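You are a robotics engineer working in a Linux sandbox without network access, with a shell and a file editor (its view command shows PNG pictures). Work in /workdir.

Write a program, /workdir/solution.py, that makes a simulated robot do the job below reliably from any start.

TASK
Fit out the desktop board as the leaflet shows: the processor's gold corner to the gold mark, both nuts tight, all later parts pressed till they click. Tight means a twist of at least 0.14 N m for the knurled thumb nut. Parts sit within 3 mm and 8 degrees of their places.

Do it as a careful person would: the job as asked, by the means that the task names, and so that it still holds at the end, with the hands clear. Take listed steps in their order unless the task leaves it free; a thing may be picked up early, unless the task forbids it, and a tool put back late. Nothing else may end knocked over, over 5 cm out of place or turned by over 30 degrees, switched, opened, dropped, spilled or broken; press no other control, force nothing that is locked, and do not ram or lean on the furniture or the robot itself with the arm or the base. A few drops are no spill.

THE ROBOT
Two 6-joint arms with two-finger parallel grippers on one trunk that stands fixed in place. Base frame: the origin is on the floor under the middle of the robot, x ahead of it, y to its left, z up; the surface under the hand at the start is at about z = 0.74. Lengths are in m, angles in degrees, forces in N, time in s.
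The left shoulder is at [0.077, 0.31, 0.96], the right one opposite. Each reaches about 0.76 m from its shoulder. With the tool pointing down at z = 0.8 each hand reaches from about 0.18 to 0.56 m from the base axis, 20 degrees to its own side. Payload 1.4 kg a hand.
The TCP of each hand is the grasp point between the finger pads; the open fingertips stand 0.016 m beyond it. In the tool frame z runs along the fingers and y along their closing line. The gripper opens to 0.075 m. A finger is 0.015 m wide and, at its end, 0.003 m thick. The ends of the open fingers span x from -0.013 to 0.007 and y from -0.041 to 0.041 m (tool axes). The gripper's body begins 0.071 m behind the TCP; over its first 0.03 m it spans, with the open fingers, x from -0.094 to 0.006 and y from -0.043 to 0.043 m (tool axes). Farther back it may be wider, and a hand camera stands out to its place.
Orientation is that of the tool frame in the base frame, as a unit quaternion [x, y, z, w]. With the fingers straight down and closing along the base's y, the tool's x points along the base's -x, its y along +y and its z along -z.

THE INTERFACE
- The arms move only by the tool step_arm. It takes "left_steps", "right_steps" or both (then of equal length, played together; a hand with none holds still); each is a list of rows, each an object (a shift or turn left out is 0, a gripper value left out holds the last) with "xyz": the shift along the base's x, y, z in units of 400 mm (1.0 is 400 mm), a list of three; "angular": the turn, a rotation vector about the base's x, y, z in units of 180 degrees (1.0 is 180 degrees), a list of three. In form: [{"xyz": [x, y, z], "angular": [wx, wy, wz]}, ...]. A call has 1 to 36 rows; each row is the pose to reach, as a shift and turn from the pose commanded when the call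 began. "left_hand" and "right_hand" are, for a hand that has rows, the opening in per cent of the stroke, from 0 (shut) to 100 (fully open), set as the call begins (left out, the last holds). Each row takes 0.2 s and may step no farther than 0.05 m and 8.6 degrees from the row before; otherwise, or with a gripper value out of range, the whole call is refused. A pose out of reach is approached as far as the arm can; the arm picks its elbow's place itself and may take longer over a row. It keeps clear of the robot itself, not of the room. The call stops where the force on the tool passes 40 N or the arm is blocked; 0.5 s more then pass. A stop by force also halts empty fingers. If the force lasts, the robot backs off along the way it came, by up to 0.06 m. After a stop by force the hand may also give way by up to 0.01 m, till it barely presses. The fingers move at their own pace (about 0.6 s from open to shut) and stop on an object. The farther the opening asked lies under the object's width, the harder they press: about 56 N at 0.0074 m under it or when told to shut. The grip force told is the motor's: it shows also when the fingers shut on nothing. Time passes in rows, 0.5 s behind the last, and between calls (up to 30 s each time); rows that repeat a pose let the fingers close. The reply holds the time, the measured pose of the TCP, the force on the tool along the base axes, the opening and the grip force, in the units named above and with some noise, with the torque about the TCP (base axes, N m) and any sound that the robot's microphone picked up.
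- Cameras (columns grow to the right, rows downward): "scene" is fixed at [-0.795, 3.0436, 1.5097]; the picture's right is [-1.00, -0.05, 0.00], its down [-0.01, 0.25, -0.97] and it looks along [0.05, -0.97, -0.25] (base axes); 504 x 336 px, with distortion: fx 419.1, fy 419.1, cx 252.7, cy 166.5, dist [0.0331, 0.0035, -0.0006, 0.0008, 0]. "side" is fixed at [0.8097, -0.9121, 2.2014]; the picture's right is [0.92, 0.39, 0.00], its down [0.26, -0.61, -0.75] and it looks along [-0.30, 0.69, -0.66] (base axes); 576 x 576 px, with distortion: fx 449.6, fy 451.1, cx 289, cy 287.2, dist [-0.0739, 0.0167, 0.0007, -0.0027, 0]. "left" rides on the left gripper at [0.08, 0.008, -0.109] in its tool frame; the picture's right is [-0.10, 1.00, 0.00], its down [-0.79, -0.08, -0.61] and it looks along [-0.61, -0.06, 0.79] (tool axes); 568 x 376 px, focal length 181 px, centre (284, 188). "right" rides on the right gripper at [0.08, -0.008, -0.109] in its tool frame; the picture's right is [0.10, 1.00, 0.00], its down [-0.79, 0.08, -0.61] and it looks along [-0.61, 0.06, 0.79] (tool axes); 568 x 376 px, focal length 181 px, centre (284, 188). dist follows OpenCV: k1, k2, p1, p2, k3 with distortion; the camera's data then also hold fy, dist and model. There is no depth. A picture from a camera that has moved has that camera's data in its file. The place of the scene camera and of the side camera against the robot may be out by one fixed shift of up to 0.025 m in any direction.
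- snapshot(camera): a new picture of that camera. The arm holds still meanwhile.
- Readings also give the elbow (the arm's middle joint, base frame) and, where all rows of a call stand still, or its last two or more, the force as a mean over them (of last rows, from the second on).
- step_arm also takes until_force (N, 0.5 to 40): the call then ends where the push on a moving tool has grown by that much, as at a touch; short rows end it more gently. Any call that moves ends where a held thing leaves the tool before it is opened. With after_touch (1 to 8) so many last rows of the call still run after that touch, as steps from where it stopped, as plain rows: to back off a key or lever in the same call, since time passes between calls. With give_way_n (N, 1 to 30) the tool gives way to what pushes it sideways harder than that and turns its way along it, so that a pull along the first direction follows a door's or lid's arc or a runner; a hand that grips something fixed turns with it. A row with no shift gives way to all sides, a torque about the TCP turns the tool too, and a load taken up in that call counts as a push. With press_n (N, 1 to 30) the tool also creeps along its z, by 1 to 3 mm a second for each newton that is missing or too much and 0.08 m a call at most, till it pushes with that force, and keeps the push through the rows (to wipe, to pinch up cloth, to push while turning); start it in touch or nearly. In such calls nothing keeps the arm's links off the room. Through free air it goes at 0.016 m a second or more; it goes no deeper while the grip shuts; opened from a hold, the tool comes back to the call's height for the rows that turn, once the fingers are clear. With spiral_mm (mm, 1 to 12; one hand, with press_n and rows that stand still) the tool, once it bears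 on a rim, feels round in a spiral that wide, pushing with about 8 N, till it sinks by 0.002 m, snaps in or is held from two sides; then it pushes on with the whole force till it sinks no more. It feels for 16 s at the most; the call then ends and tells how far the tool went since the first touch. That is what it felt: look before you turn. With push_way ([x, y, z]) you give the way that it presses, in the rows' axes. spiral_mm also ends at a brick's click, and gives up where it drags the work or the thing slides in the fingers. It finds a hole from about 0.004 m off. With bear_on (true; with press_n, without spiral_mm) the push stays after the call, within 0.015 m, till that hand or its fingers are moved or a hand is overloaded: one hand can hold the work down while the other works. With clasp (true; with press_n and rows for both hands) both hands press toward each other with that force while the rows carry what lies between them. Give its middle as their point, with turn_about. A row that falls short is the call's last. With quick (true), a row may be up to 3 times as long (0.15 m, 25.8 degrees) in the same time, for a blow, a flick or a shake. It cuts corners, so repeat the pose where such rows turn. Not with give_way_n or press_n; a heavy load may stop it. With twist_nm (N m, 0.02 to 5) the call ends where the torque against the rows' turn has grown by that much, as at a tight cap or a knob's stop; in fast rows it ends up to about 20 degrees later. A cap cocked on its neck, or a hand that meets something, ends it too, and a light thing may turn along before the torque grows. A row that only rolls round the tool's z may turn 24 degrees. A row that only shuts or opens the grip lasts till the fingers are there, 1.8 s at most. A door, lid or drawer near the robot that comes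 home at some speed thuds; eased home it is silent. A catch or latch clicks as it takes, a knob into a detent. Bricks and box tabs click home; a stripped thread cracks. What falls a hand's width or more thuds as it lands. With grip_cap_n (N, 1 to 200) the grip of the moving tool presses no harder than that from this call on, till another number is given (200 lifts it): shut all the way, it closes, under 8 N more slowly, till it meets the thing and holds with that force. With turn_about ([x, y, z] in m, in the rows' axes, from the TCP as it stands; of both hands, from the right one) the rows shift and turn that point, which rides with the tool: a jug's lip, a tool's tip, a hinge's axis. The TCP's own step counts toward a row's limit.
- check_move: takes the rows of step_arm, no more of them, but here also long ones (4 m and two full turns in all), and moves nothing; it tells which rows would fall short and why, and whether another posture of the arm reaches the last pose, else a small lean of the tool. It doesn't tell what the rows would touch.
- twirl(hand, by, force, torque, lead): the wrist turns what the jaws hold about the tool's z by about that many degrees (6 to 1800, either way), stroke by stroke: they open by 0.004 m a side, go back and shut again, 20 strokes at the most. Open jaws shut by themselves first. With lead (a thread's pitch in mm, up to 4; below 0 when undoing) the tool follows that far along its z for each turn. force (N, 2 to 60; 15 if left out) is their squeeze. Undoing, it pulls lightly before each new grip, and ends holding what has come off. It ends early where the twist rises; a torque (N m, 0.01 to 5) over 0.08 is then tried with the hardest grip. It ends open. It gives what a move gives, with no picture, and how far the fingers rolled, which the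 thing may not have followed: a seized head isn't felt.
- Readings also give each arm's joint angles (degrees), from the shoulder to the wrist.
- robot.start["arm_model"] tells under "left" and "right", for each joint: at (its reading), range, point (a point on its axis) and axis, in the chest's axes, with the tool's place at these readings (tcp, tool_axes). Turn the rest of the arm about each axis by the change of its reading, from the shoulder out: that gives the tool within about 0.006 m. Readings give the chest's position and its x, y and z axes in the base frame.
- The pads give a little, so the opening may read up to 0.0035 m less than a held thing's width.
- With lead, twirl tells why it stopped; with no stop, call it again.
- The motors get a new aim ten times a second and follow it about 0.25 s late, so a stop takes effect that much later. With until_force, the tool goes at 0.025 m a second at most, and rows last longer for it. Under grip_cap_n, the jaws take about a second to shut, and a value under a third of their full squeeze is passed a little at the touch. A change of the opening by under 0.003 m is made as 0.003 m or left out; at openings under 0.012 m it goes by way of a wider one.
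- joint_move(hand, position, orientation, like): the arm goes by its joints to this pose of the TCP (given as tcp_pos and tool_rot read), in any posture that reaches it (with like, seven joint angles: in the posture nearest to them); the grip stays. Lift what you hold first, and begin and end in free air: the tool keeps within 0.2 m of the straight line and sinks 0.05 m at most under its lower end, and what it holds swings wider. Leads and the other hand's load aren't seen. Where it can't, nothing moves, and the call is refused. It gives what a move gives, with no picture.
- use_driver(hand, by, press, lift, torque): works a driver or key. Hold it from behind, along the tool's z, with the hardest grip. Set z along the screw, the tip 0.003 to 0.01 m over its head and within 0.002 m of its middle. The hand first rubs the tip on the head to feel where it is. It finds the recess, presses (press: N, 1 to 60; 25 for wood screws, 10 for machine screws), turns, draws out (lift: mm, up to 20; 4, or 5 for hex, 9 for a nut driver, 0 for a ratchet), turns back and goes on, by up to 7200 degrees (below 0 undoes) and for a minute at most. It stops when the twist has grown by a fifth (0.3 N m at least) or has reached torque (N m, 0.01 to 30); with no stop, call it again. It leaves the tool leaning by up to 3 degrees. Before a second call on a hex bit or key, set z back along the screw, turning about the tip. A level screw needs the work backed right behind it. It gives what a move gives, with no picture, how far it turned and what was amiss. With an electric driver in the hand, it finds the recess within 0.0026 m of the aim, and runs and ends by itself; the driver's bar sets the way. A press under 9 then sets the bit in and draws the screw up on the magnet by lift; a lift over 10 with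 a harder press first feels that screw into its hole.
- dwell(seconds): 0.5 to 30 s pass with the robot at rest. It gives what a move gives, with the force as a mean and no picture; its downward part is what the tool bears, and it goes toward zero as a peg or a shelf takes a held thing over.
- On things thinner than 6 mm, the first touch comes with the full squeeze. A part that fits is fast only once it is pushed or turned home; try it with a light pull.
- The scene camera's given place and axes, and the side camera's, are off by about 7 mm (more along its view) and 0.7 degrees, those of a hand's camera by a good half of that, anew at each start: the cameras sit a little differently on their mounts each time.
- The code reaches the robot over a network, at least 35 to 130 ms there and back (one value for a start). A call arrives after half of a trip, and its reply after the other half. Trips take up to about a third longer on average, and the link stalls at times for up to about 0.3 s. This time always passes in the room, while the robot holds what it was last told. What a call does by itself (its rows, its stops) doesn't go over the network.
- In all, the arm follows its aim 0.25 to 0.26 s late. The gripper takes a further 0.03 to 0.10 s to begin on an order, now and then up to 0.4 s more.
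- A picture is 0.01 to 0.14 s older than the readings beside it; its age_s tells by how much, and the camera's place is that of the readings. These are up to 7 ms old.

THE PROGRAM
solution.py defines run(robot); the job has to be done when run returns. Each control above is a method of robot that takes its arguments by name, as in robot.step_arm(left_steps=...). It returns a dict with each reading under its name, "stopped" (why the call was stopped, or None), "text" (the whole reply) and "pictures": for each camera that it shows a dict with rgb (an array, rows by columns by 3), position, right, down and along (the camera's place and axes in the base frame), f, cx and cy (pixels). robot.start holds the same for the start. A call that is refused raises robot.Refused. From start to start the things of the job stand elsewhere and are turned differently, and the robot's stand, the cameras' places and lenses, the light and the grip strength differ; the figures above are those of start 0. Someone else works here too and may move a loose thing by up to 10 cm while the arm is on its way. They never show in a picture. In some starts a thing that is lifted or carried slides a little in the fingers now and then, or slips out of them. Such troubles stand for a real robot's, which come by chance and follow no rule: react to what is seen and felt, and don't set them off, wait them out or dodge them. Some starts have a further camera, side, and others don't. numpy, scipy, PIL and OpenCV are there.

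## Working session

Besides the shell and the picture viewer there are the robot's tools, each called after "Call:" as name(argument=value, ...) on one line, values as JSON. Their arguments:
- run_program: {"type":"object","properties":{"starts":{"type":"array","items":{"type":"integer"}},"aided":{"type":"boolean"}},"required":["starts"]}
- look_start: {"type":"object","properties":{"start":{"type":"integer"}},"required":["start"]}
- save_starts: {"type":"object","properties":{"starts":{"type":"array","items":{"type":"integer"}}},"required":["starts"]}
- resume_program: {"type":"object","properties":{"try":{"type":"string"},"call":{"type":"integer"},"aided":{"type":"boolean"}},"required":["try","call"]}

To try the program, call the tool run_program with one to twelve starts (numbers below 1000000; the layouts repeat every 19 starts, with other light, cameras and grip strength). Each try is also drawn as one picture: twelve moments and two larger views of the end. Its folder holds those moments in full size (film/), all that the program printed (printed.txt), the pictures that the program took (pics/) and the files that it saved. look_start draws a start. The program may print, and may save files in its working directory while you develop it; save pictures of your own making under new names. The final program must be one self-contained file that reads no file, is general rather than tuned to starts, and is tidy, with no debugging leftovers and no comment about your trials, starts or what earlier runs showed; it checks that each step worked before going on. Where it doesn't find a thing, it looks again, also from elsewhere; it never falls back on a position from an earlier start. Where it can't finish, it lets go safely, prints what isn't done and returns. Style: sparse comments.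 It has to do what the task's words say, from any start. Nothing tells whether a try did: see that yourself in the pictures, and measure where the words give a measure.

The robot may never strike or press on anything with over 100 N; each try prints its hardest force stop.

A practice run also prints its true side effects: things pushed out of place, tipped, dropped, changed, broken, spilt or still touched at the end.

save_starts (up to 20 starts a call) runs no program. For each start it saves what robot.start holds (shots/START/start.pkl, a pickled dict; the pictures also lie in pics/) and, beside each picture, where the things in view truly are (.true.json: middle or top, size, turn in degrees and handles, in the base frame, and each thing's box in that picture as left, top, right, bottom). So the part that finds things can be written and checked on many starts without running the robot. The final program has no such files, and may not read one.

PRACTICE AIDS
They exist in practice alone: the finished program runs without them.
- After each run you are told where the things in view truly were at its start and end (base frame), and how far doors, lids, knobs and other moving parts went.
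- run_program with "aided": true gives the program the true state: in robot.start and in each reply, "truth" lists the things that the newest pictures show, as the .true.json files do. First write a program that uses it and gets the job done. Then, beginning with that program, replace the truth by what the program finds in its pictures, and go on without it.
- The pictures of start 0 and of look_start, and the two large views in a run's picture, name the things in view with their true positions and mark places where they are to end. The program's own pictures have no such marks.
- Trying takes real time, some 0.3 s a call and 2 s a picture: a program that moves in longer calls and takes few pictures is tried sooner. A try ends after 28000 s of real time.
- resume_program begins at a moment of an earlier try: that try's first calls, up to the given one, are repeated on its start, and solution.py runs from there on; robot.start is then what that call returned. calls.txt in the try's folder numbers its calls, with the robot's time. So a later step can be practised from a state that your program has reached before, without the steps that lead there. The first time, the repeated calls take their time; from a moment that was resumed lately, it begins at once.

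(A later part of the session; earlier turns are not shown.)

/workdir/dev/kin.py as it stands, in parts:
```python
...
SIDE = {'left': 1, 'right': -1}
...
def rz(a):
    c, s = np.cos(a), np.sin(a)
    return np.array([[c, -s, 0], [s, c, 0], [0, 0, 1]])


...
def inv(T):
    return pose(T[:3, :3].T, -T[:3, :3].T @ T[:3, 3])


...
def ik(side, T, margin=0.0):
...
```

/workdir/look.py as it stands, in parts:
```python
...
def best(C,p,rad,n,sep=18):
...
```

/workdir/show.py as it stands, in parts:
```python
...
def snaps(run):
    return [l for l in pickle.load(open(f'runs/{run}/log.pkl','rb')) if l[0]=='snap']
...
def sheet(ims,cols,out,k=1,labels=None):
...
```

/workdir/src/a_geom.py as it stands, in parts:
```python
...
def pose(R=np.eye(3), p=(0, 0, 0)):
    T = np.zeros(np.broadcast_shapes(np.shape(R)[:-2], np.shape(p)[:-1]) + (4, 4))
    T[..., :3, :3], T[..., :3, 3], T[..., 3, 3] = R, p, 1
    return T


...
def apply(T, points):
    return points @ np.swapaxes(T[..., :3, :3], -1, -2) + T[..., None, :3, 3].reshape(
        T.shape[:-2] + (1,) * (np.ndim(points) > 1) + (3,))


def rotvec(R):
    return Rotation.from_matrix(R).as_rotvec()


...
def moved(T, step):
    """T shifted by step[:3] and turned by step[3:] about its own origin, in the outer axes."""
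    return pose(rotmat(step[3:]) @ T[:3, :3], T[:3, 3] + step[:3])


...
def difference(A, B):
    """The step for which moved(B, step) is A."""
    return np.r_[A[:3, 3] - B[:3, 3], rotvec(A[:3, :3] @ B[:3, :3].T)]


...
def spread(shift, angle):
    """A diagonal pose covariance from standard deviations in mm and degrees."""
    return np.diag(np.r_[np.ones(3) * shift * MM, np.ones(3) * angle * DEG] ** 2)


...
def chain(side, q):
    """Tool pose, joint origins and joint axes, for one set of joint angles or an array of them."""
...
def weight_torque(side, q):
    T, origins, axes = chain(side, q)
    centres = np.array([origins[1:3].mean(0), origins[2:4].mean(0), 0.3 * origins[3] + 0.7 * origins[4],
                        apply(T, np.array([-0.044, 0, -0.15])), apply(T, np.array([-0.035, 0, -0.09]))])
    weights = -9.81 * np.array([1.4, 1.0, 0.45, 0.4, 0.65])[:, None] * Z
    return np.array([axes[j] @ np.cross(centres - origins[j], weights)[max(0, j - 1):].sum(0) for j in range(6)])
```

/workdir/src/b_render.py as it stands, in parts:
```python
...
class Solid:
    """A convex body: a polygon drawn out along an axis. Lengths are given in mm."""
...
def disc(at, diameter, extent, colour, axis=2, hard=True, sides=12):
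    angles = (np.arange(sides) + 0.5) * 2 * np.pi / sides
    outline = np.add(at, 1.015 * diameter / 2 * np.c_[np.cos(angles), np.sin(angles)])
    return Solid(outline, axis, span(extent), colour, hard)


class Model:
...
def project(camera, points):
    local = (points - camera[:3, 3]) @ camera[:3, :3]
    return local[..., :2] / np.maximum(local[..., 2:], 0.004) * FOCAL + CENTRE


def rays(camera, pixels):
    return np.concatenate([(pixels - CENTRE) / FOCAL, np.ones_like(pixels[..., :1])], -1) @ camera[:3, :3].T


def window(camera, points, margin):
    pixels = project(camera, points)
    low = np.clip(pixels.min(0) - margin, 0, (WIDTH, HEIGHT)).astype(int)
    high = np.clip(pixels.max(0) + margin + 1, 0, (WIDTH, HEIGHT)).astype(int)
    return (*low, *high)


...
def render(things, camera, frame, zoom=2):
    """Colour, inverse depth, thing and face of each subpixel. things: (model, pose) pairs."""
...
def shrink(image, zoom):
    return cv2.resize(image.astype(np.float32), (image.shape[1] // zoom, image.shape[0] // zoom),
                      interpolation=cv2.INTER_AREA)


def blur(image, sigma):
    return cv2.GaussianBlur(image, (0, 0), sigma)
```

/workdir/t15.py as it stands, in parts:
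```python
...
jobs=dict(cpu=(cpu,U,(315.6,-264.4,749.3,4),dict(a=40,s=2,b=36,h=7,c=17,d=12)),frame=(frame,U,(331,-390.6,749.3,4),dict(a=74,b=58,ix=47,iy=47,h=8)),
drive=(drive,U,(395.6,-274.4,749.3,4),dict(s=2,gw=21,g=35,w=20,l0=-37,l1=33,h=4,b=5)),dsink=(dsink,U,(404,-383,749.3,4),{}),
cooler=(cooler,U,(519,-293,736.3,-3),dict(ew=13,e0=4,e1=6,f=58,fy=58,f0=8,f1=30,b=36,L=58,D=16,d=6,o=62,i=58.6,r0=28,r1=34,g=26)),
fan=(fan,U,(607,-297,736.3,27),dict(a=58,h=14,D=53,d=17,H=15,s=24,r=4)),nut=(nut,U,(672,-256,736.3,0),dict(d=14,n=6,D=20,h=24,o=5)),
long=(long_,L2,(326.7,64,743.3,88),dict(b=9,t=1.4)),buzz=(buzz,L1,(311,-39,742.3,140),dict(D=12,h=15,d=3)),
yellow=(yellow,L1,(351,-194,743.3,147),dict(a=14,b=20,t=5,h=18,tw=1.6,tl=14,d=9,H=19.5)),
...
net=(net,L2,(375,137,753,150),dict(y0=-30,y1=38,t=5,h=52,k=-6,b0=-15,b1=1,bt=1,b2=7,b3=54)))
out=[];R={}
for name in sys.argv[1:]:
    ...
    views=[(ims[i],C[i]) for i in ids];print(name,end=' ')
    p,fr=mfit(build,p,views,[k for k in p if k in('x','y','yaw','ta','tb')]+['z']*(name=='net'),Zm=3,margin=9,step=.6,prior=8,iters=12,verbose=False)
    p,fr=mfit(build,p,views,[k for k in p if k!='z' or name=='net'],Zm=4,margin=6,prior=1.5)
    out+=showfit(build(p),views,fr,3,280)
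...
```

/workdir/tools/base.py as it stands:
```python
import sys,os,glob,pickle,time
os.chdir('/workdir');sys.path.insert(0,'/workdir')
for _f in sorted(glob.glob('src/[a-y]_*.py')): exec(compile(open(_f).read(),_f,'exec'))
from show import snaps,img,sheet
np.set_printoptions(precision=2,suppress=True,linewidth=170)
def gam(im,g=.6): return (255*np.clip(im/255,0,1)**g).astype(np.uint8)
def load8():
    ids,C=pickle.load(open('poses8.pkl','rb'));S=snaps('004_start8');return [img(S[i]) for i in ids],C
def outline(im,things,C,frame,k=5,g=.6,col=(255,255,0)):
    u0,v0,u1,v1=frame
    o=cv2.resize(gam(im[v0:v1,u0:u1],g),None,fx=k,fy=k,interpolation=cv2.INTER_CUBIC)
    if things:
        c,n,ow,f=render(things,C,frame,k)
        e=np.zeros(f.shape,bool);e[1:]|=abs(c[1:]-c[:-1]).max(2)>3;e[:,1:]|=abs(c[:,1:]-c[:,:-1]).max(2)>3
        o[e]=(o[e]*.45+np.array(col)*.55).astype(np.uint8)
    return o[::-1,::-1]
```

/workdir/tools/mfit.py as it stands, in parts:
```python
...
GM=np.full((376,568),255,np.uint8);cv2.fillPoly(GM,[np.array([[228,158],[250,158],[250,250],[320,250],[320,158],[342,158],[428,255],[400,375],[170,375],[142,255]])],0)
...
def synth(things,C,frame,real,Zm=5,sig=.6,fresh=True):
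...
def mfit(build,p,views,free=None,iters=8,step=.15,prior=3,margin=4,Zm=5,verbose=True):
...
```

View /workdir/v/a.png

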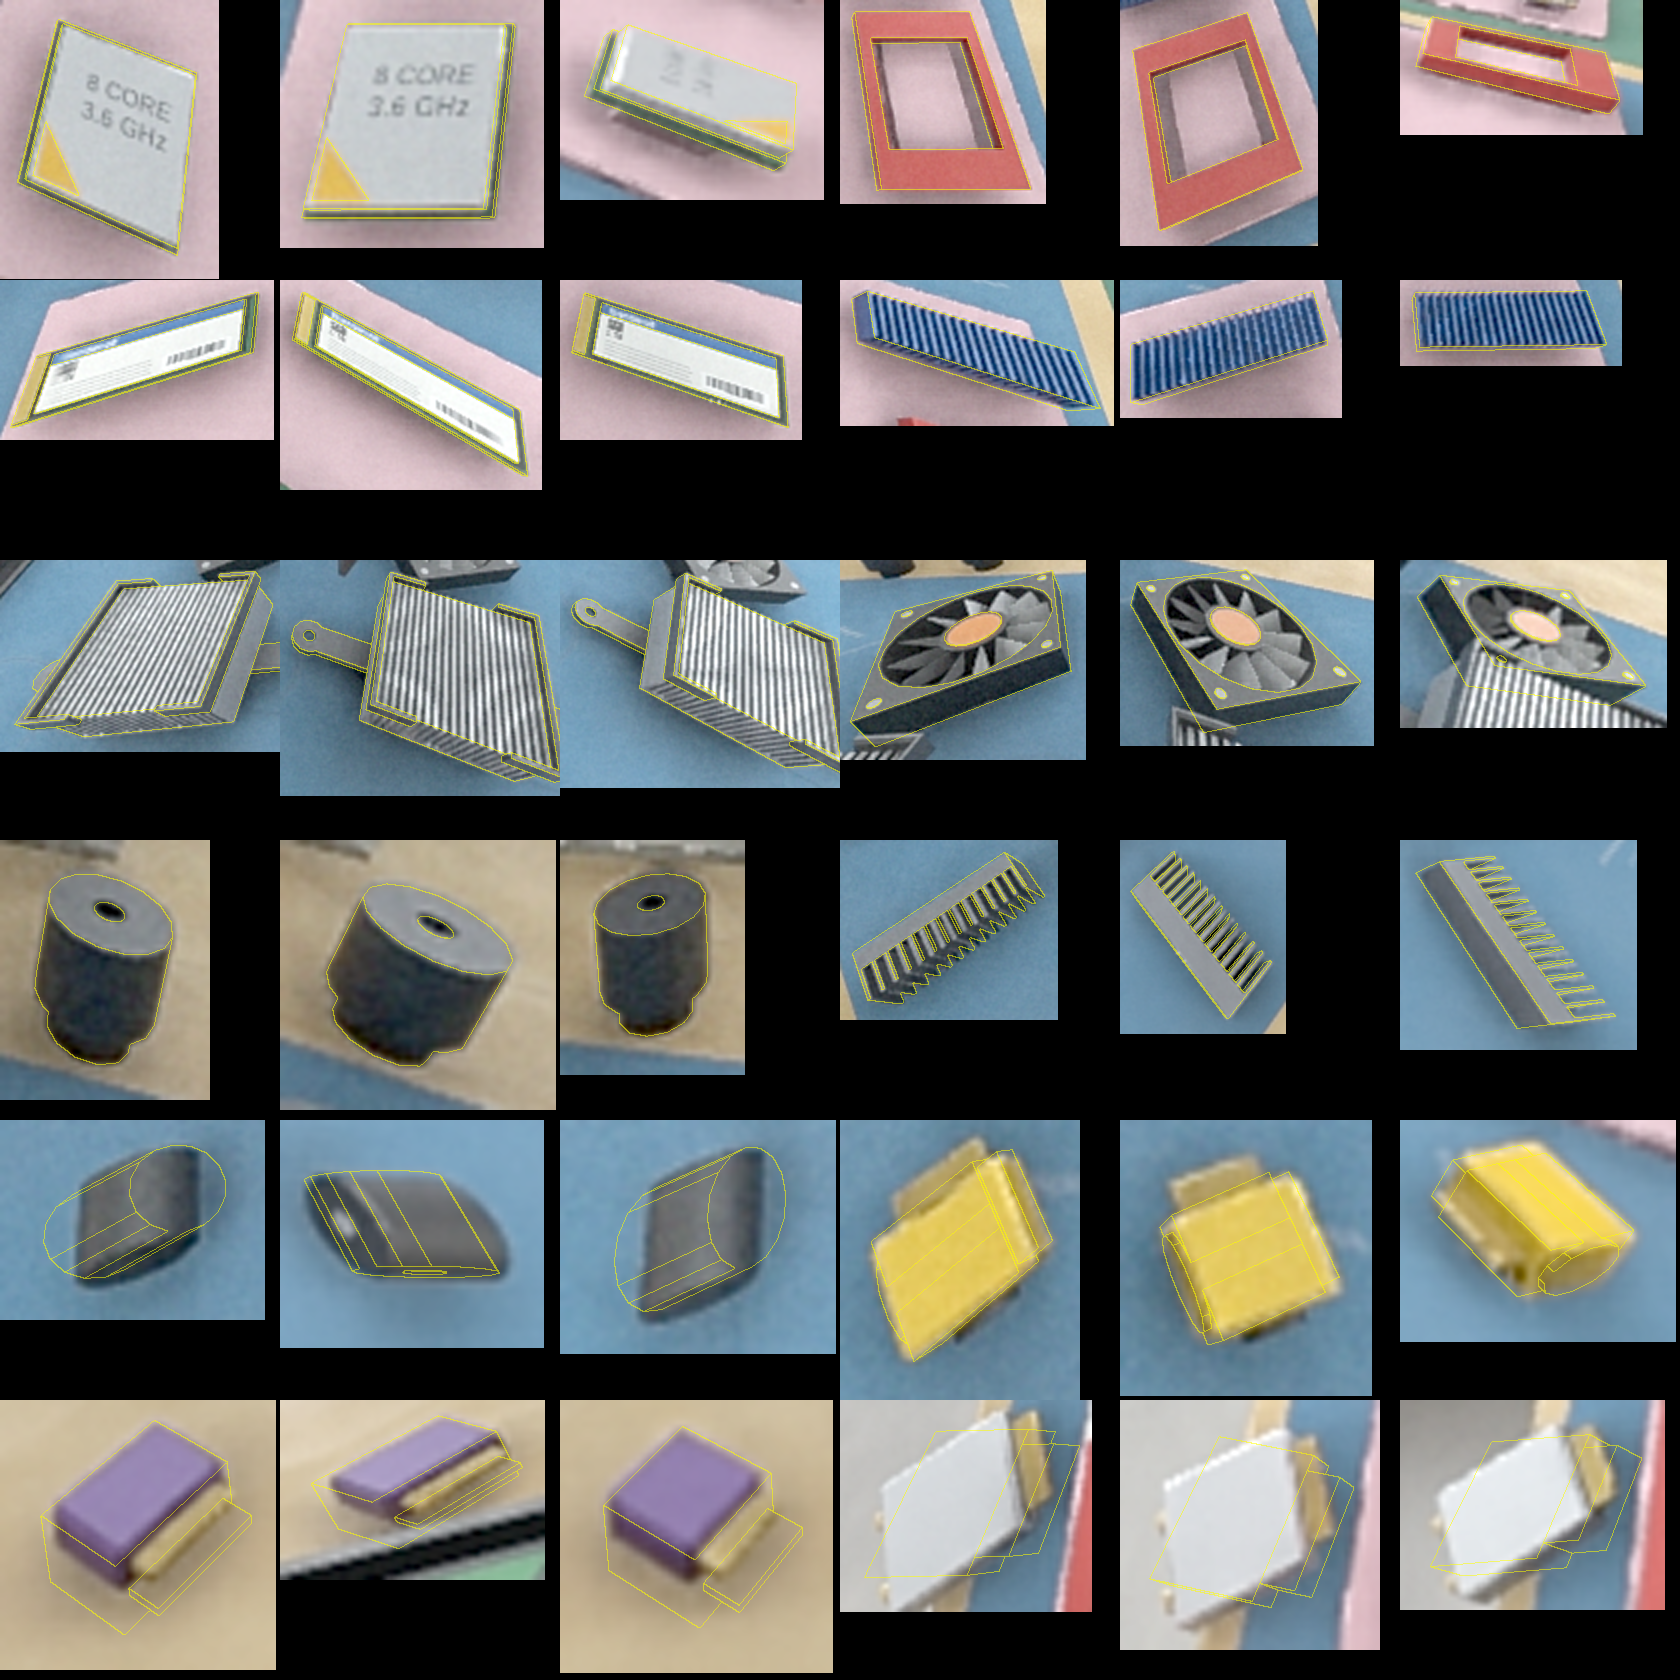

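```bash
cd /workdir; python3 - <<'E'
s=open('t15.py').read()
s=s.replace("out=[];R={}","""def video(p): return [box(1.6,(p['y0'],p['y1']),(p['t'],p['h']),(25,30,28)),box((p['s0'],-.8),(p['s1'],p['s2']),(p['s3'],p['s4']),K),box((p['b0'],p['b1']),(p['by']-p['bt'],p['by']),(p['b2'],p['b3']),SI),
 box((p['g0'],p['g1']),(p['g2'],p['g3']),(p['s3']+1,p['s4']+.1),(60,170,80))]+[disc((p[k],p['fz']),p['D'],(p['s0']-.1,-2),(70,70,72),axis=0,sides=16) for k in('f1','f2')]+[disc((p[k],p['fz']),p['d'],(p['s0']-.3,-2),(60,150,80),axis=0) for k in('f1','f2')]
jobs['video']=(video,U,(603,242,742.3,-1.5),dict(y0=-72,y1=73,t=5,h=68,s0=-16,s1=-68,s2=72,s3=9,s4=65,b0=-16,b1=1,by=-72,bt=1.2,b2=6,b3=70,g0=-12,g1=-4,g2=-55,g3=60,f1=-32,f2=35,fz=37,D=50,d=14))
for n,a in dict(buzz=(313,-30,742.3,-120),yellow=(354,-180,743.3,-150+0),purple=(714,277,742.3,50),wire=(427,358,741.8,103)).items(): jobs[n]=jobs[n][:2]+(a,)+jobs[n][3:]
out=[];R={}""")
s=s.replace("""    p,fr=mfit(build,p,views,[k for k in p if k in""","""    if name in('buzz','yellow','purple','wire'):
        m=apply(th[1],th[0].middle);best=[]
        c=dict(buzz=(.307,-.034),yellow=(.345,-.186),purple=(.722,.286),wire=(.430,.373))[name]
        fr=[window(v[1],apply(th[1],th[0].corners),14) for v in views]
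        for w in range(0,360,12):
          for dx in(-3,0,3):
           for dy in(-3,0,3):
            q=dict(p,yaw=w);t=build(q)[0];m=apply(t[1],t[0].middle);q['x']+=(c[0]-m[0])*1e3+dx;q['y']+=(c[1]-m[1])*1e3+dy;t=build(q);e=0
            for v,f in list(zip(views,fr))[:4]:
                r=v[0][f[1]:f[3],f[0]:f[2]].astype(np.float32);e+=((synth(t,v[1],f,r,2)[0]-r)**2).mean()
            best.append((e,q))
        p=min(best,key=lambda a:a[0])[1]
    p,fr=mfit(build,p,views,[k for k in p if k in""").replace("['z']*(name=='net')","['z']*(name in('net','purple','wire'))").replace("or name=='net']","or name in('net','purple','wire')]")
open('t15.py','w').write(s)
E
time python3 t15.py buzz yellow purple wire square cell mem net video
```

```text
buzz D=11.40 h=15.68 d=2.53 x=301.76 y=-41.07 yaw=57.52 | it 7 rms 0.69
yellow a=12.38 b=19.98 t=4.60 h=19.59 tw=3.16(±0.2) tl=13.58(±0.2) d=11.05 H=21.64 x=351.59 y=-175.62 yaw=233.81 | it 7 rms 1.04
purple a=7.84 b=17.13 t=5.33 h=23.44 tw=2.62 tl=14.21 x=722.72 y=275.66 z=740.26 yaw=50.65 | it 7 rms 1.55
wire a=8.30(±0.2) b=29.70 t=5.77 h=32.17 tw=2.75(±0.3) tl=23.63(±0.3) s=7.92(±0.2) d=4.07(±0.4) H=35.04(±0.3) x=438.54 y=360.35 z=741.39 yaw=109.48 | it 7 rms 1.78
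square b=11.21(±0.2) t=3.22 x=560.85 y=341.82 yaw=-2.17 | it 7 rms 2.45
cell D=20.36 t=2.99 a=13.79 b=26.11 h=5.19 f=-2.72 x=544.35 y=166.02 yaw=-2.21 | it 7 rms 1.12
mem L=129.94(±0.2) w=6.85 t=4.38(±0.3) h=33.34 b0=31.31(±0.2) b1=61.78(±0.2) b2=30.23(±0.3) e=0.69 l0=-36.73(±0.5) l1=14.32(±0.6) l2=10.72(±0.3) l3=26.14(±0.2) a=150.98(±0.4) b=21.10 f=1.05(±0.3) x=395.65 y=281.53 yaw=-1.95 | it 7 rms 1.08
net y0=-27.87(±0.2) y1=32.56 t=5.47 h=49.29 k=-5.18 b0=-11.86(±0.2) b1=1.07 bt=6.81(±0.2) b2=6.66 b3=51.97(±0.2) x=373.91 y=140.31 z=749.67 yaw=150.60 ta=-8.95 tb=-3.16 | it 7 rms 1.46
video y0=-70.87(±0.3) y1=72.41(±0.3) t=5.61(±0.8) h=70.93 s0=-8.63 s1=-68.31(±0.3) s2=70.47(±0.3) s3=11.84(±0.2) s4=61.50 b0=-12.10 b1=0.51(±1.5) by=-70.62(±0.3) bt=0.11(±0.3) b2=3.96(±0.3) b3=67.67(±0.3) g0=-8.88 g1=-3.87(±0.2) g2=-55.53(±0.3) g3=61.18(±0.3) f1=-33.40(±0.4) f2=36.78(±0.4) fz=33.88(±0.2) D=50.04(±0.4) d=11.88(±0.4) x=604.38 y=238.34(±0.3) yaw=-2.08 | it 7 rms 2.13
real	2m4.054s
user	3m10.011s
sys	0m1.190s
```

View /workdir/v/a.png

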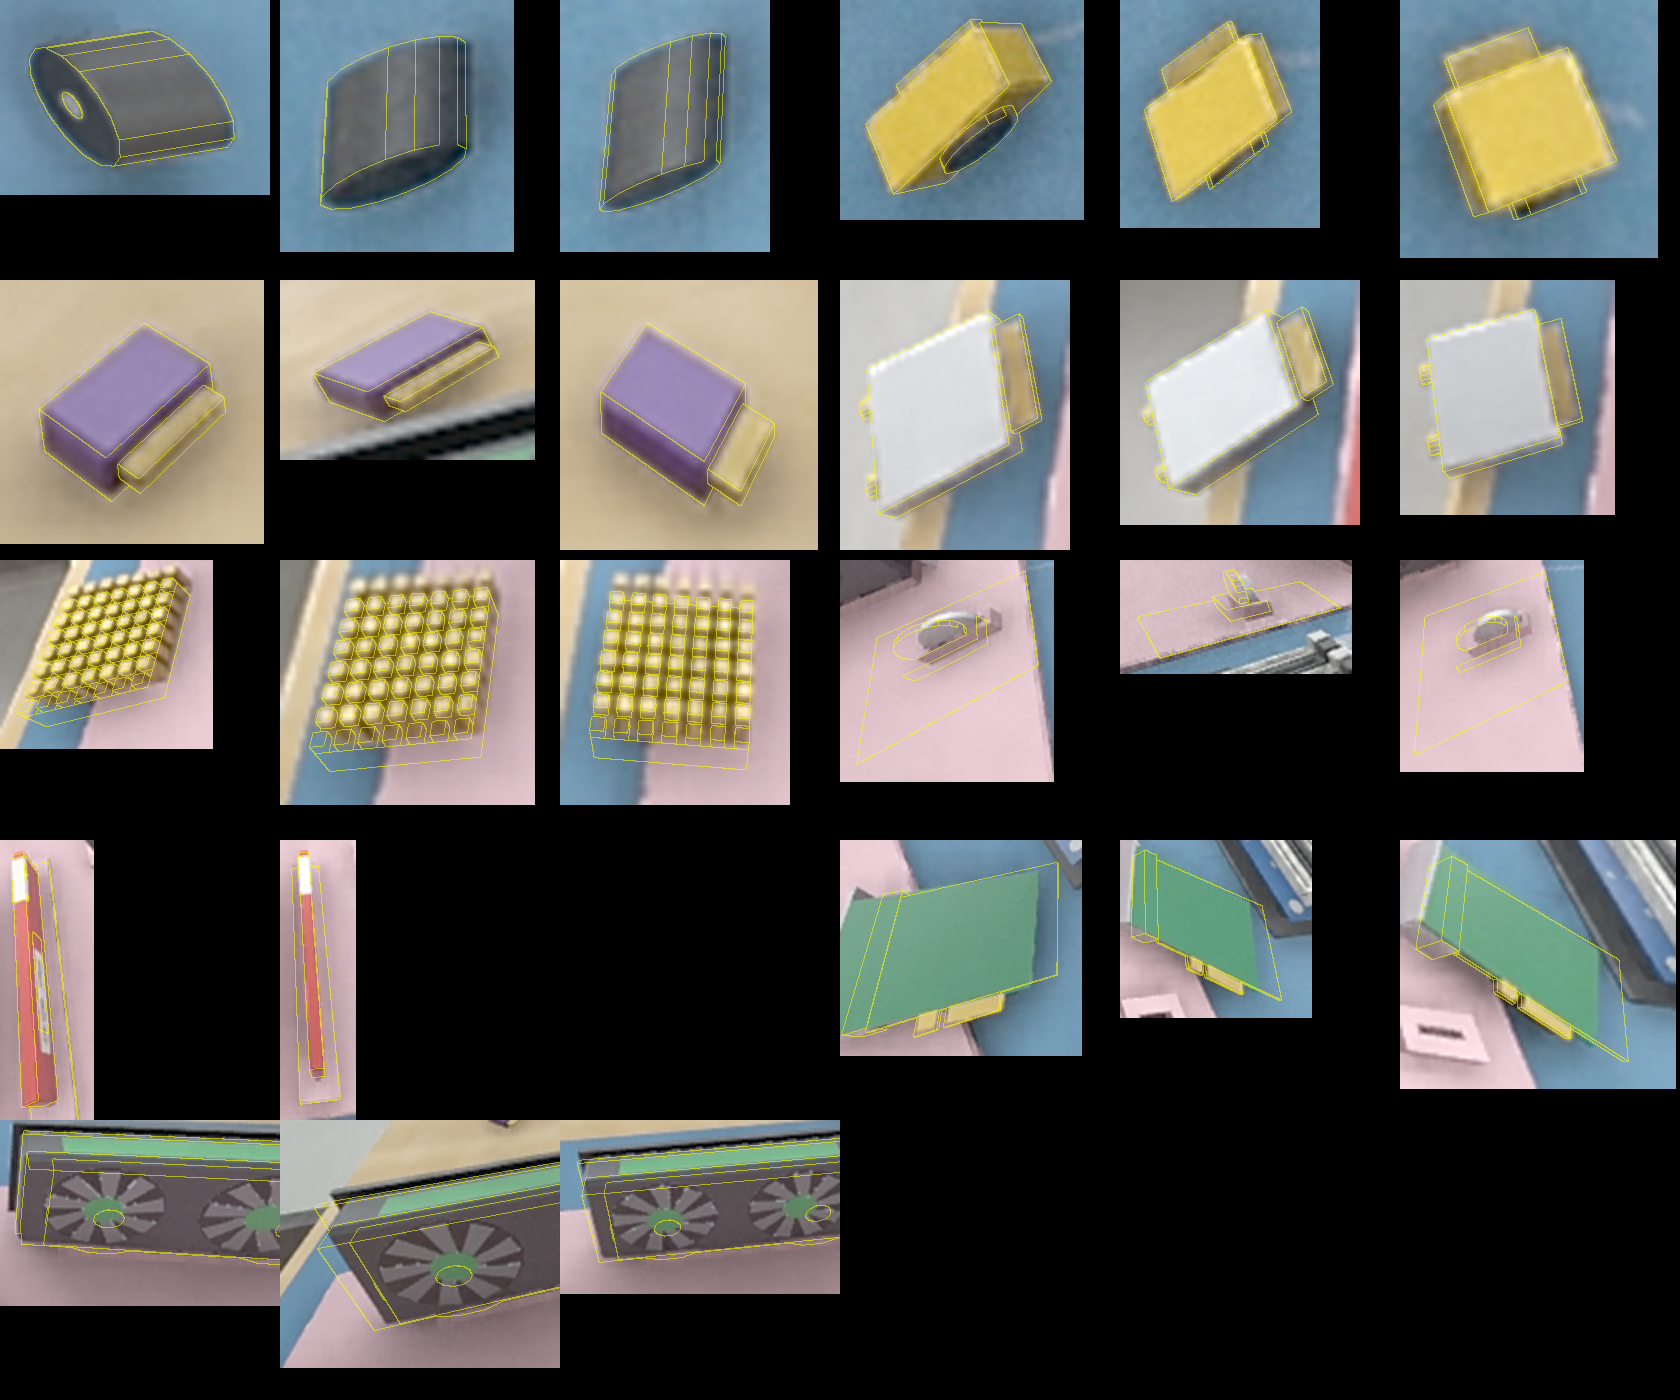

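```bash
cd /workdir; cat > src/c_models.py <<'E'

# ---------------------------------------------------------------- the board and its parts

WHITE, BLACK, SLIT = (185, 185, 178), (52, 52, 54), (40, 40, 40)
SILVER, STEEL, GREY = (165, 168, 170), (135, 138, 142), (100, 102, 110)
GOLD, RED, GREEN = (190, 150, 60), (175, 52, 48), (50, 120, 70)
BLUE, MAT, PINK, WOOD = (48, 76, 130), (58, 105, 142), (195, 155, 168), (180, 150, 100)
TABLE_Z, BOARD_Z = 0.74, 0.754
SOCKET = (-46, -14)
STUDS = ((-46, 44), (-46, -72))


def rim(at, inner, wall, height, colour, gap=0):
    x, y = np.divide(inner, 2)
    solids = [box(2 * (x + wall), (s * y, s * (y + wall)), height, colour, at) for s in (1, -1)]
    runs = [(gap / 2, y), (-y, -gap / 2)] if gap else [(-y, y)]
    return solids + [box((s * x, s * (x + wall)), run, height, colour, at) for s in (1, -1) for run in runs]


def tray(at, inner, wall, floor, height, colour, gap=0):
    return rim(at, inner, wall, (0, height), colour, gap) + [box(*inner, (0, floor), colour, at)]


def slot(at, outer, height, colour, wall=2.3):
    return [box(*outer, (0, height), colour, at),
            box(*np.subtract(outer, 2 * wall), (0, height + 0.03), np.multiply(colour, 0.3), at, False)]


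def board_solids():
    solids = [box(244, 244, (-1.6, 0), BLUE), box(256, 256, (-14, -6), BLACK), box(20, 292, (-14, -8), BLACK)]
    solids += [disc((0, y), 9, (-8, -5), WHITE) for y in (-137, 137)]
    solids += [disc((x, y), 6, (0, 1.5), SILVER, hard=False) for x in (-115, 115) for y in (-116, 116)]
    solids += tray(SOCKET, (40.5, 40.5), 3, 3, 5.7, WHITE, 20) + tray((64, 38), (36.6, 36.6), 1.9, 1.5, 4, BLACK, 20)
    solids += tray((16, -19.7), (22.6, 80.6), 1.9, 2, 9, BLACK, 34) + tray((106, 102), (12.8, 12.8), 2, 1, 4.3, WHITE)
    for y in (19, -47):
        solids += tray((-107, y), (14.6, 56.6), 1.8, 1, 3.7, BLACK, 26)
    for at, length in (((60, -14), 27.6), ((55.6, -69.7), 31.5), ((64, 98), 19.5), ((106, 66), 19.5),
                       ((109, -49), 90.6)):
        solids += slot(at, (7.3, length), 6.2, WHITE)
    solids += slot((20, 50.4), (8.1, 24.3), 8.5, BLACK, 2)
    for y, colour in ((107, WHITE), (97, BLACK), (87, WHITE), (77, BLACK)):
        solids += slot((-39.5, y), (137.8, 7.4), 6, colour, 2.5)
        solids += [box(5, 7.4, (0, 10.5), colour, (-39.5 + x, y)) for x in (-71.4, 71.4)]
    for at in STUDS:
        solids += [disc(at, 9, (0, 13.8), STEEL), disc(at, 5, (13.8, 32), SILVER)]
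    for x, length, height in ((-17.6, 18, 27.5), (-43.2, 22, 15.5), (-70.3, 18, 29.5), (-94.4, 18, 25.4)):
        solids.append(box(length, 22.2, (0, height), SILVER, (x, -109.8)))
    for k in range(10):
        at = (-91.5, 39.1 - 13 * k)
        solids += [disc(at, 6.1, (0, 6.8), SILVER, sides=8), disc(at, 4.2, (0, 6.85), (160, 70, 75), 2, False, 8)]
    return solids + [Solid([(-84, 28), (-84, 14), (-70, 14)], 2, (0, 0.05), GOLD, False)]


BOARD = Model(board_solids())


def fingers(opening):
    """Both fingers in the tool frame, each a wedge cut out of a plate."""
    solids = []
    for s in (1, -1):
        inner = opening / MM / 2
        finger = Solid([(16, 6.5), (16, -2), (-16, -22), (-56, -78), (-56, 6.5)], 1, (s * inner, s * (inner + 24)), BLACK)
        slope = np.array([0, s, 0.3]) / np.hypot(1, 0.3)
        finger.normals = np.vstack([finger.normals, slope])
        finger.offsets = np.r_[finger.offsets, slope @ (0, s * (inner + 2), 16) * MM]
        solids.append(finger)
    return Model(solids)

E
cat > src/d_track.py <<'E'

# ---------------------------------------------------------------- fitting a model to pictures

class View:
    """One picture of a hand camera with the state of its arm."""

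    def __init__(self, side, rgb, q, lag, opening):
        self.side, self.pixels, self.q, self.lag, self.opening = side, rgb, q, lag, opening
        self.camera = self.tool = None
        self.gain = np.ones(3, np.float32)
        self.blocked = np.zeros((HEIGHT, WIDTH), np.uint8)

    def crop(self, frame):
        return self.pixels[frame[1]:frame[3], frame[0]:frame[2]].astype(np.float32) / self.gain


def sample(image, points):
    flat = points.reshape(len(points), -1, 2).astype(np.float32)
    values = cv2.remap(image, flat[..., 0], flat[..., 1], cv2.INTER_LINEAR, borderMode=cv2.BORDER_REPLICATE)
    return values.reshape(points.shape[:-1] + image.shape[2:])


def surroundings(real, cover, scale=1.0):
    """The picture with the covered pixels filled in from around them."""
    known = cv2.erode((cover < 0.01).astype(np.float32), np.ones((2 * int(scale + 1) + 1,) * 2))
    total, weight = 1e-6 * real.mean((0, 1)), 1e-6
    for sigma, share in ((2.5 * scale, 1), (8 * scale, 0.02)):
        total = total + share * blur(real * known[..., None], sigma)
        weight = weight + share * blur(known, sigma)[..., None]
    return total / weight


class Edges:
    """Points on the visible edges of a model, each with its likeliest offsets in the picture."""

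    STEP, HALF = 0.5, 6

    def __init__(self, view, model, T, others, reach, scale=1.0, most=500):
        self.camera, self.count = view.camera, 0
        frame = window(view.camera, apply(T, model.corners), reach + 6 * scale)
        if min(frame[2] - frame[0], frame[3] - frame[1]) < 8:
            return
        zoom = 3 if (frame[2] - frame[0]) * (frame[3] - frame[1]) < 16000 else 2
        colour, near, owner, _ = render([(model, T)] + others, view.camera, frame, zoom)
        real, cover = view.crop(frame), shrink(owner >= 0, zoom)
        expected = shrink(colour, zoom) + (1 - cover)[..., None] * surroundings(real, cover, scale)
        expected, real = blur(expected, 0.8 * scale), blur(real, 0.8 * np.sqrt(scale ** 2 - 0.6))
        kernel = np.ones((2 * zoom + 1,) * 2)
        own, rest = [cv2.dilate(near * mask, kernel)[zoom // 2::zoom, zoom // 2::zoom] for mask in (owner == 0, owner > 0)]
        usable = (own > 0) & (rest < own * 1.002) & (view.blocked[frame[1]:frame[3], frame[0]:frame[2]] == 0)
        usable[:3], usable[-3:], usable[:, :3], usable[:, -3:] = False, False, False, False
        at, normals = self.strongest(expected, usable, scale, most)
        self.count = len(at)
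        if self.count:
            self.pixels, self.normals, self.scale = at + frame[:2], normals, scale
            depth = 1 / own[at[:, 1].astype(int), at[:, 0].astype(int)]
            self.points = apply(inv(T), view.camera[:3, 3] + rays(view.camera, self.pixels) * depth[:, None])
            self.match(expected, real, at, reach)

    @staticmethod
    def strongest(image, usable, scale, most):
        gx, gy = [cv2.Scharr(image, cv2.CV_32F, *d) / 32 for d in ((1, 0), (0, 1))]
        xx, yy, xy = (gx * gx).sum(2), (gy * gy).sum(2), (gx * gy).sum(2)
        strength = np.sqrt(xx + yy) * scale / np.sqrt(image.mean(2) + 20)
        v, u = np.nonzero(usable & (strength > 0.55))
        at = np.c_[u, v].astype(float)
        if not len(at):
            return at, at
        angle = 0.5 * np.arctan2(2 * xy[v, u], xx[v, u] - yy[v, u])
        normals = np.c_[np.cos(angle), np.sin(angle)]
        keep = np.flatnonzero((strength[v, u] >= sample(strength, at + normals)) &
                              (strength[v, u] >= sample(strength, at - normals)))
        keep = np.random.default_rng(0).permutation(keep)[:most]
        return at[keep], normals[keep]

    def match(self, expected, real, at, reach):
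        step = self.STEP * self.scale
        n = int(np.ceil(reach / step)) + 1
        along = self.normals[:, ::-1] * (1, -1) * self.scale

        def profiles(image, half):
            line = at[:, None] + self.normals[:, None] * (np.arange(-half, half + 1) * step)[:, None]
            return sum(sample(image, line + k * along[:, None]) for k in (-1, 0, 1)) / 3

        weights = np.exp(-0.5 * (np.arange(-self.HALF, self.HALF + 1) / 3.2) ** 2).astype(np.float32)
        weights /= weights.sum()
        want = profiles(expected, self.HALF).transpose(0, 2, 1)
        seen = np.lib.stride_tricks.sliding_window_view(profiles(real, self.HALF + n), len(weights), 1)
        want, seen = want - (want @ weights)[..., None], seen - (seen @ weights)[..., None]
        power = ((want ** 2) @ weights).sum(1)[:, None]
        score = np.einsum('nck,nsck->ns', want * weights, seen) / np.sqrt(
            power * (((seen ** 2) @ weights).sum(2) + 0.06 * power + 6))
        left, middle, right = score[:, :-2], score[:, 1:-1], score[:, 2:]
        peaks = np.where((middle >= left) & (middle > right), middle, 0)
        offsets = (np.arange(1 - n, n) + 0.5 * (right - left) / np.maximum(2 * middle - left - right, 1e-6)) * step
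        best = np.argsort(-peaks, 1)[:, :3]
        self.offsets = np.take_along_axis(offsets, best, 1)
        self.quality = np.clip((np.take_along_axis(peaks, best, 1) - 0.4) / 0.5, 0, 1) ** 2

    def linearise(self, T):
        """Present offsets of the points, and their change with a step of the model."""
        world = apply(T, self.points)
        local = (world - self.camera[:3, 3]) @ self.camera[:3, :3]
        ray = local[:, :2] / local[:, 2:]
        slope = np.c_[self.normals, -(self.normals * ray).sum(1)] * FOCAL / local[:, 2:] @ self.camera[:3, :3].T
        offsets = ((ray * FOCAL + CENTRE - self.pixels) * self.normals).sum(1)
        return offsets, np.c_[slope, np.cross(world - T[:3, 3], slope)]


class Fit:
    """The pose that best fits the edges, its covariance, and the share of edges that agree."""

    def __init__(self, model, prior, covariance, views, others=(), rounds=(1, 1), start=None, most=500):
        self.T, self.covariance = (prior if start is None else start), covariance
        self.information, self.share, self.count = np.zeros((6, 6)), 0.0, 0
        precision = np.linalg.inv(covariance)
        for k, scale in enumerate(rounds):
            reach = scale * (6 if k == 0 or scale > 1 else 3)
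            sets = [Edges(v, model, self.T, list(others(v) if callable(others) else others), reach, scale, most)
                    for v in views]
            sets = [e for e in sets if e.count]
            if not sets:
                return
            self.solve(sets, prior, precision, scale, reach / 2)

    def solve(self, sets, prior, precision, scale, width):
        offsets, quality = np.vstack([e.offsets for e in sets]), np.vstack([e.quality for e in sets])
        for sigma in np.r_[np.geomspace(width, 0.45 * scale, 6), [0.45 * scale] * 2]:
            now, J = [np.concatenate(a) for a in zip(*[e.linearise(self.T) for e in sets])]
            error = offsets - now[:, None]
            likely = quality * np.exp(-0.5 * (error / sigma) ** 2)
            likely /= likely.sum(1, keepdims=True) + 0.15
            weight = likely.sum(1)
            noise = (2.2 * sigma) ** 2
            self.information = (J.T * weight) @ J / noise
            self.covariance = np.linalg.inv(self.information + precision)
            pull = J.T @ (likely * error).sum(1) / noise + precision @ difference(prior, self.T)
            self.T = moved(self.T, self.covariance @ pull)
        self.share, self.count = weight.mean() * 1.15, weight.sum()

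E
cat > src/e_calib.py <<'E'

# ---------------------------------------------------------------- calibration of the arms

def carry(offset):
    """Maps a step about one point to the same motion about a point offset from it."""
    A = np.broadcast_to(np.eye(6), offset.shape[:-1] + (6, 6)).copy()
    A[..., :3, 3:] = np.cross(offset[..., None, :], np.eye(3))
    return A


class Calibration:
    """Joint errors, camera mounts and the board's pose, fitted to all sightings so far.

    A joint's error is an offset plus terms in its load, its backlash and its angle."""

    JOINT_SD = DEG * np.array([[2.5] * 6, [0.01, 0.15, 0.4, 0.8, 0.5, 0.5], [0.1] * 6, [0.3] * 6, [0.15] * 6]).ravel()
    MOUNT_SD = np.r_[0.005, 0.005, 0.009, np.full(3, 0.6 * DEG)]
    BOARD_SD = np.r_[0.1, 0.1, 0.003, 0.3 * DEG, 0.3 * DEG, 8 * DEG]
    JITTER = DEG * np.array([0.06, 0.04, 0.04, 0.06, 0.06, 0.06])
    SIZE = len(JOINT_SD) + 6

    def __init__(self, mounts):
        self.nominal = dict(mounts, board=pose(p=(0.55, -0.05, BOARD_Z)))
        self.precision = np.diag(np.r_[np.tile(np.r_[self.JOINT_SD, self.MOUNT_SD], 2), self.BOARD_SD] ** -2)
        self.x = np.zeros(len(self.precision))
        self.covariance = np.linalg.inv(self.precision)
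        self.sightings = {side: [] for side in SIDE}
        self.fingers = {side: [] for side in SIDE}

    def columns(self, side):
        start = self.SIZE * (side == 'right')
        return slice(start, start + self.SIZE - 6), slice(start + self.SIZE - 6, start + self.SIZE)

    @staticmethod
    def terms(side, q, lag):
        swing = q - (0, 0.7, 0, 0.3, 0, 0)
        return np.hstack([np.diag(t) for t in (np.ones(6), weight_torque(side, q), lag, np.sin(swing), 1 - np.cos(swing))])

    @property
    def board(self):
        return moved(self.nominal['board'], self.x[-6:])

    def mount(self, side):
        return self.nominal[side] @ moved(np.eye(4), self.x[self.columns(side)[1]])

    def true_angles(self, side, q, lag=np.zeros(6)):
        return q + self.terms(side, q, lag) @ self.x[self.columns(side)[0]]

    def read_angles(self, side, q, lag=np.zeros(6)):
        read = q
        for _ in range(3):
            read = read + q - self.true_angles(side, read, lag)
        return read

    def camera_model(self, side, q, terms):
        """Cameras, and how the board's apparent pose depends on the unknowns and on the joints."""
        joints, mount = self.columns(side)
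        tools, origins, axes = chain(side, q + terms @ self.x[joints])
        cameras, centre = tools @ self.mount(side), self.board[:3, 3]
        by_joint = np.concatenate([np.cross(axes, centre - origins), axes], 2).transpose(0, 2, 1)
        axes = np.zeros((len(q), 6, 6))
        axes[:, :3, :3] = axes[:, 3:, 3:] = cameras[:, :3, :3]
        J = np.zeros((len(q), 6, len(self.x)))
        J[..., joints], J[..., mount] = by_joint @ terms, carry(centre - cameras[:, :3, 3]) @ axes
        J[..., -6:] = -np.eye(6)
        return cameras, J, (by_joint * self.JITTER ** 2) @ by_joint.transpose(0, 2, 1)

    def predict(self, view):
        """Places the view's camera, and tells how uncertain the board's pose is in it."""
        terms = self.terms(view.side, view.q, view.lag)
        cameras, J, jitter = self.camera_model(view.side, view.q[None], terms[None])
        view.camera, view.tool = cameras[0], cameras[0] @ inv(self.mount(view.side))
        return J[0] @ self.covariance @ J[0].T + jitter[0] + spread(0.2, 0.02)

    def add_board(self, view, fit):
        noise = np.linalg.inv(fit.information + np.linalg.inv(spread(30, 20))) + spread(0.15, 0.03)
        self.sightings[view.side].append((view.q, self.terms(view.side, view.q, view.lag), inv(view.camera) @ fit.T, noise))

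    def add_fingers(self, side, seen, information):
        self.fingers[side].append((seen, information))

    def solve(self, rounds=2):
        for _ in range(rounds):
            H, g = self.precision.copy(), self.precision @ self.x
            for side in SIDE:
                if self.sightings[side]:
                    q, terms, seen, noise = [np.array(a) for a in zip(*self.sightings[side])]
                    cameras, J, jitter = self.camera_model(side, q, terms)
                    boards, board = cameras @ seen, self.board
                    r = np.c_[boards[:, :3, 3] - board[:3, 3], rotvec(boards[:, :3, :3] @ board[:3, :3].T)]
                    W = np.linalg.inv(noise + jitter)
                    if len(r) > 5:
                        W /= 1 + np.einsum('ni,nij,nj->n', r, W, r)[:, None, None] / 20
                    H += np.einsum('nia,nib->ab', J, W @ J)
                    g += np.einsum('nia,nij,nj->a', J, W, r)
                mount, columns = self.mount(side), self.columns(side)[1]
                J = carry(-mount[:3, 3]) @ np.kron(np.eye(2), mount[:3, :3])
                for seen, W in self.fingers[side]:
                    H[columns, columns] += J.T @ W @ J
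                    g[columns] += J.T @ W @ difference(mount @ seen, np.eye(4))
            self.covariance = np.linalg.inv(H)
            self.x = self.x - self.covariance @ g


def ground_map(view, z, corner, size, pitch):
    """The picture as seen from above on the level z, with x along the rows and y down the columns."""
    x, y = np.meshgrid(*[c + np.arange(n) * pitch for c, n in zip(corner, size)])
    points = np.stack([x, y, np.full_like(x, z)], -1)
    pixels = project(view.camera, points)
    seen = ((points - view.camera[:3, 3]) @ view.camera[:3, 2] > 0.01) & (pixels > 0).all(-1)
    seen &= (pixels < (WIDTH - 1, HEIGHT - 1)).all(-1) & (sample(view.blocked, pixels) == 0)
    return sample(view.crop((0, 0, WIDTH, HEIGHT)), pixels), seen


def search_board(view):
    """Rough poses of the board in a picture, the likeliest first."""
    pitch, corner, half = 0.003, np.array([0.25, -0.42]), 50
    image, seen = ground_map(view, BOARD_Z, corner, (210, 250), pitch)
    image[~seen] = np.median(image[seen], 0)
    found = []
    for yaw, size in itertools.product(np.arange(-15, 16, 5) * DEG, (0.9, 1.0, 1.1)):
        above = pose(np.diag([1., -1, -1]), (0, 0, pitch * FOCAL / size))
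        frame = (WIDTH // 2 - half, HEIGHT // 2 - half, WIDTH // 2 + half, HEIGHT // 2 + half)
        colour, _, owner, _ = render([(BOARD, pose(rz(yaw)))], above, frame)
        colour[owner < 0] = MAT
        score = cv2.matchTemplate(blur(image, 1.2), blur(shrink(colour, 2)[::-1], 1.2), cv2.TM_CCOEFF_NORMED)
        _, best, _, at = cv2.minMaxLoc(score)
        centre, eye = np.r_[corner + (np.add(at, half) - 0.5) * pitch, BOARD_Z], view.camera[:3, 3]
        found.append((best, pose(rz(yaw), eye + (centre - eye) / size)))
    return [T for _, T in sorted(found, key=lambda f: -f[0])]

E
cat > t16.py <<'E'
exec(open('tools/mfit.py').read())
S=snaps('004_start8')
def read_pose(r, side): return pose(Rotation.from_quat(r[side + '_tool_rot']).as_matrix(), r[side + '_tcp_pos'])
def cam_pose(p): return pose(Rotation.from_matrix(np.array([p['right'], p['down'], p['along']]).T).as_matrix(), p['position'])
def mount(side):
    s=SIDE[side];R=np.array([[-0.0976*s,-0.78687,-0.60936],[0.99523,-0.0769*s,-0.0601*s],[0.00043*s,-0.61231,0.79062]]);return pose(Rotation.from_matrix(R).as_matrix(),(.08,.008*s,-.109))
cal=Calibration({s:mount(s) for s in SIDE})
def mkview(l):
    s=l[1];q=ik(s,cam_pose(l[3]['pictures'][s])@inv(mount(s)))[0];lag=np.clip((ik(s,l[2])[0]-q)/DEG*4,-1,1)
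    v=View(s,img(l),q,lag,l[3][s+'_grip_width']);v.blocked=(GM==0).astype(np.uint8);return v
out=[]
for i in [25,26,22,23,24,27,21,20,31,32,33,16,17,62,61,63,58,59,60,64,65,66,67,68,69,70,71]:
    v=mkview(S[i]);cov=cal.predict(v);t=time.time();sd=np.sqrt(np.diag(cov))
    if not cal.sightings[v.side]:
        fits=[Fit(BOARD,cal.board,cov,[v],rounds=(3,2,2,1,1),start=T) for T in search_board(v)[:2]];f=max(fits,key=lambda f:f.share)
    else: f=Fit(BOARD,cal.board,cov*4,[v],rounds=(2,1,1) if sd[:3].max()>.002 else (1,1))
    d=difference(f.T,cal.board)
    print(i,v.side,'sd',(sd[:3]*1e3).round(1),'d',d[:3]*1e3,d[3:]/DEG,'share %.2f n %d t %.2f'%(f.share,f.count,time.time()-t))
    if f.share>.4: cal.add_board(v,f);cal.solve(4)
    if i in(25,62,21,69): out.append(outline(v.pixels,[(BOARD,f.T)],v.camera,window(v.camera,apply(f.T,BOARD.corners),5),3)[:700,:850])
sheet(out,2,'v/a.png')
for s in SIDE:
    a,b=cal.columns(s);print(cal.x[a].reshape(-1,6)/DEG,cal.x[b]*[1e3,1e3,1e3,57,57,57])
print(cal.board)
E
time python3 t16.py
```

```text
25 right sd [103.6 103.6  34.3] d [-36.27  30.43  -3.1 ] [ 2.54 -1.18 -0.25] share 0.70 n 304 t 0.69
26 right sd [2.6 4.3 2.4] d [0.91 0.53 1.8 ] [-0.78  0.29 -0.07] share 0.69 n 299 t 0.13
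22 right sd [2.8 1.6 2.2] d [ 2.43  4.57 -1.12] [-0.07 -0.    0.35] share 0.62 n 269 t 0.10
23 right sd [1.7 1.3 1.9] d [3.02 0.61 3.21] [ 0.07 -0.17  0.18] share 0.57 n 246 t 0.05
24 right sd [1.  1.1 1. ] d [-1.05  1.16 -0.58] [-0.23  0.37  0.41] share 0.67 n 291 t 0.05
27 right sd [2.  1.2 1.4] d [-0.06 -0.01 -0.36] [-0.32 -0.67 -0.24] share 0.65 n 283 t 0.09
21 right sd [1.2 1.  1.1] d [1.31 0.16 2.01] [-0.15 -0.25 -0.13] share 0.65 n 280 t 0.07
20 right sd [1.  0.8 0.9] d [0.98 0.24 1.34] [-0.25 -0.51  0.05] share 0.58 n 254 t 0.05
31 right sd [0.9 0.9 0.8] d [-0.52  2.24  1.28] [ 0.07 -0.02  0.21] share 0.68 n 293 t 0.11
32 right sd [0.8 0.8 0.7] d [-0.59 -0.42  1.3 ] [-0.18  0.22  0.12] share 0.58 n 252 t 0.09
33 right sd [0.8 0.9 0.7] d [ 0.11 -0.21  0.92] [0.24 0.07 0.26] share 0.49 n 212 t 0.07
16 right sd [1.  0.9 0.8] d [ 0.86 -1.16 -1.34] [-0.09  0.05 -0.24] share 0.54 n 233 t 0.05
17 right sd [0.9 0.7 0.7] d [-0.46 -0.1   0.43] [ 0.11 -0.14  0.03] share 0.42 n 183 t 0.03
62 left sd [32.4 30.3 34.3] d [171.13 -55.87  51.07] [ -3.42 -10.81   8.44] share 0.09 n 41 t 0.59
61 left sd [32.8 30.9 34.3] d [164.59 -73.05  79.72] [ -6.1  -16.32   1.79] share 0.11 n 49 t 0.56
63 left sd [30.7 30.8 35.2] d [188.03 -85.23  41.41] [ 0.16 -6.84  5.31] share 0.11 n 46 t 0.59
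58 left sd [31.7 32.9 35.2] d [ -5.75  -2.03 -13.31] [-0.51  3.   -3.47] share 0.67 n 292 t 0.50
59 left sd [2.6 3.  3.9] d [0.25 4.7  2.81] [ 0.48 -0.67  0.46] share 0.70 n 305 t 0.10
60 left sd [2.2 1.5 1.5] d [ 1.11 -1.13  0.31] [0.43 0.36 0.35] share 0.74 n 319 t 0.12
64 left sd [3.2 2.3 2.6] d [-0.29 -3.   -1.24] [-0.07 -0.15  0.29] share 0.59 n 254 t 0.13
65 left sd [0.7 0.8 0.9] d [ 0.06 -0.53  1.83] [-0.13 -0.11  0.07] share 0.64 n 279 t 0.10
66 left sd [0.8 0.8 1. ] d [ 2.05 -0.28 -0.19] [0.07 0.09 0.08] share 0.64 n 280 t 0.08
67 left sd [0.8 1.  0.9] d [-0.86  0.88  1.67] [ 0.42  0.32 -0.01] share 0.63 n 273 t 0.06
68 left sd [0.8 1.1 0.9] d [-0.79  3.28 -1.34] [0.25 0.35 0.22] share 0.57 n 245 t 0.08
69 left sd [0.7 0.8 0.7] d [ 0.49 -0.85  1.65] [-0.28 -0.19  0.14] share 0.63 n 272 t 0.09
70 left sd [0.7 0.8 0.7] d [1.08 0.26 0.61] [-0.05 -0.17  0.3 ] share 0.66 n 287 t 0.09
71 left sd [1.  0.9 1.1] d [ 0.94  0.87 -1.09] [-0.13 -0.28  0.08] share 0.60 n 261 t 0.06
[[-1.77 -0.21  0.26 -3.11  0.55 -3.56]
 [ 0.    0.04  0.15  0.19  0.01  0.  ]
 [-0.16 -0.06  0.01 -0.01  0.02  0.16]
 [ 0.14 -0.07 -0.   -0.12 -0.   -0.01]
 [-0.03 -0.03 -0.01  0.    0.   -0.  ]] [ 3.79  3.5  -7.87 -0.23  0.21 -0.25]
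[[-1.02 -1.47  0.12  1.6  -0.63  0.17]
 [ 0.    0.2   0.03 -0.05  0.   -0.  ]
 [-0.17 -0.09  0.02 -0.06  0.04 -0.12]
 [-0.25  0.05  0.6  -0.24 -0.    0.01]
 [ 0.    0.01 -0.05 -0.06 -0.    0.  ]] [-4.01  1.64 -4.44  0.04 -0.04  0.14]
[[ 1.    0.02  0.01  0.51]
 [-0.02  1.   -0.   -0.04]
 [-0.01  0.    1.    0.75]
 [ 0.    0.    0.    1.  ]]
real	0m5.876s
user	0m5.745s
sys	0m0.252s
```

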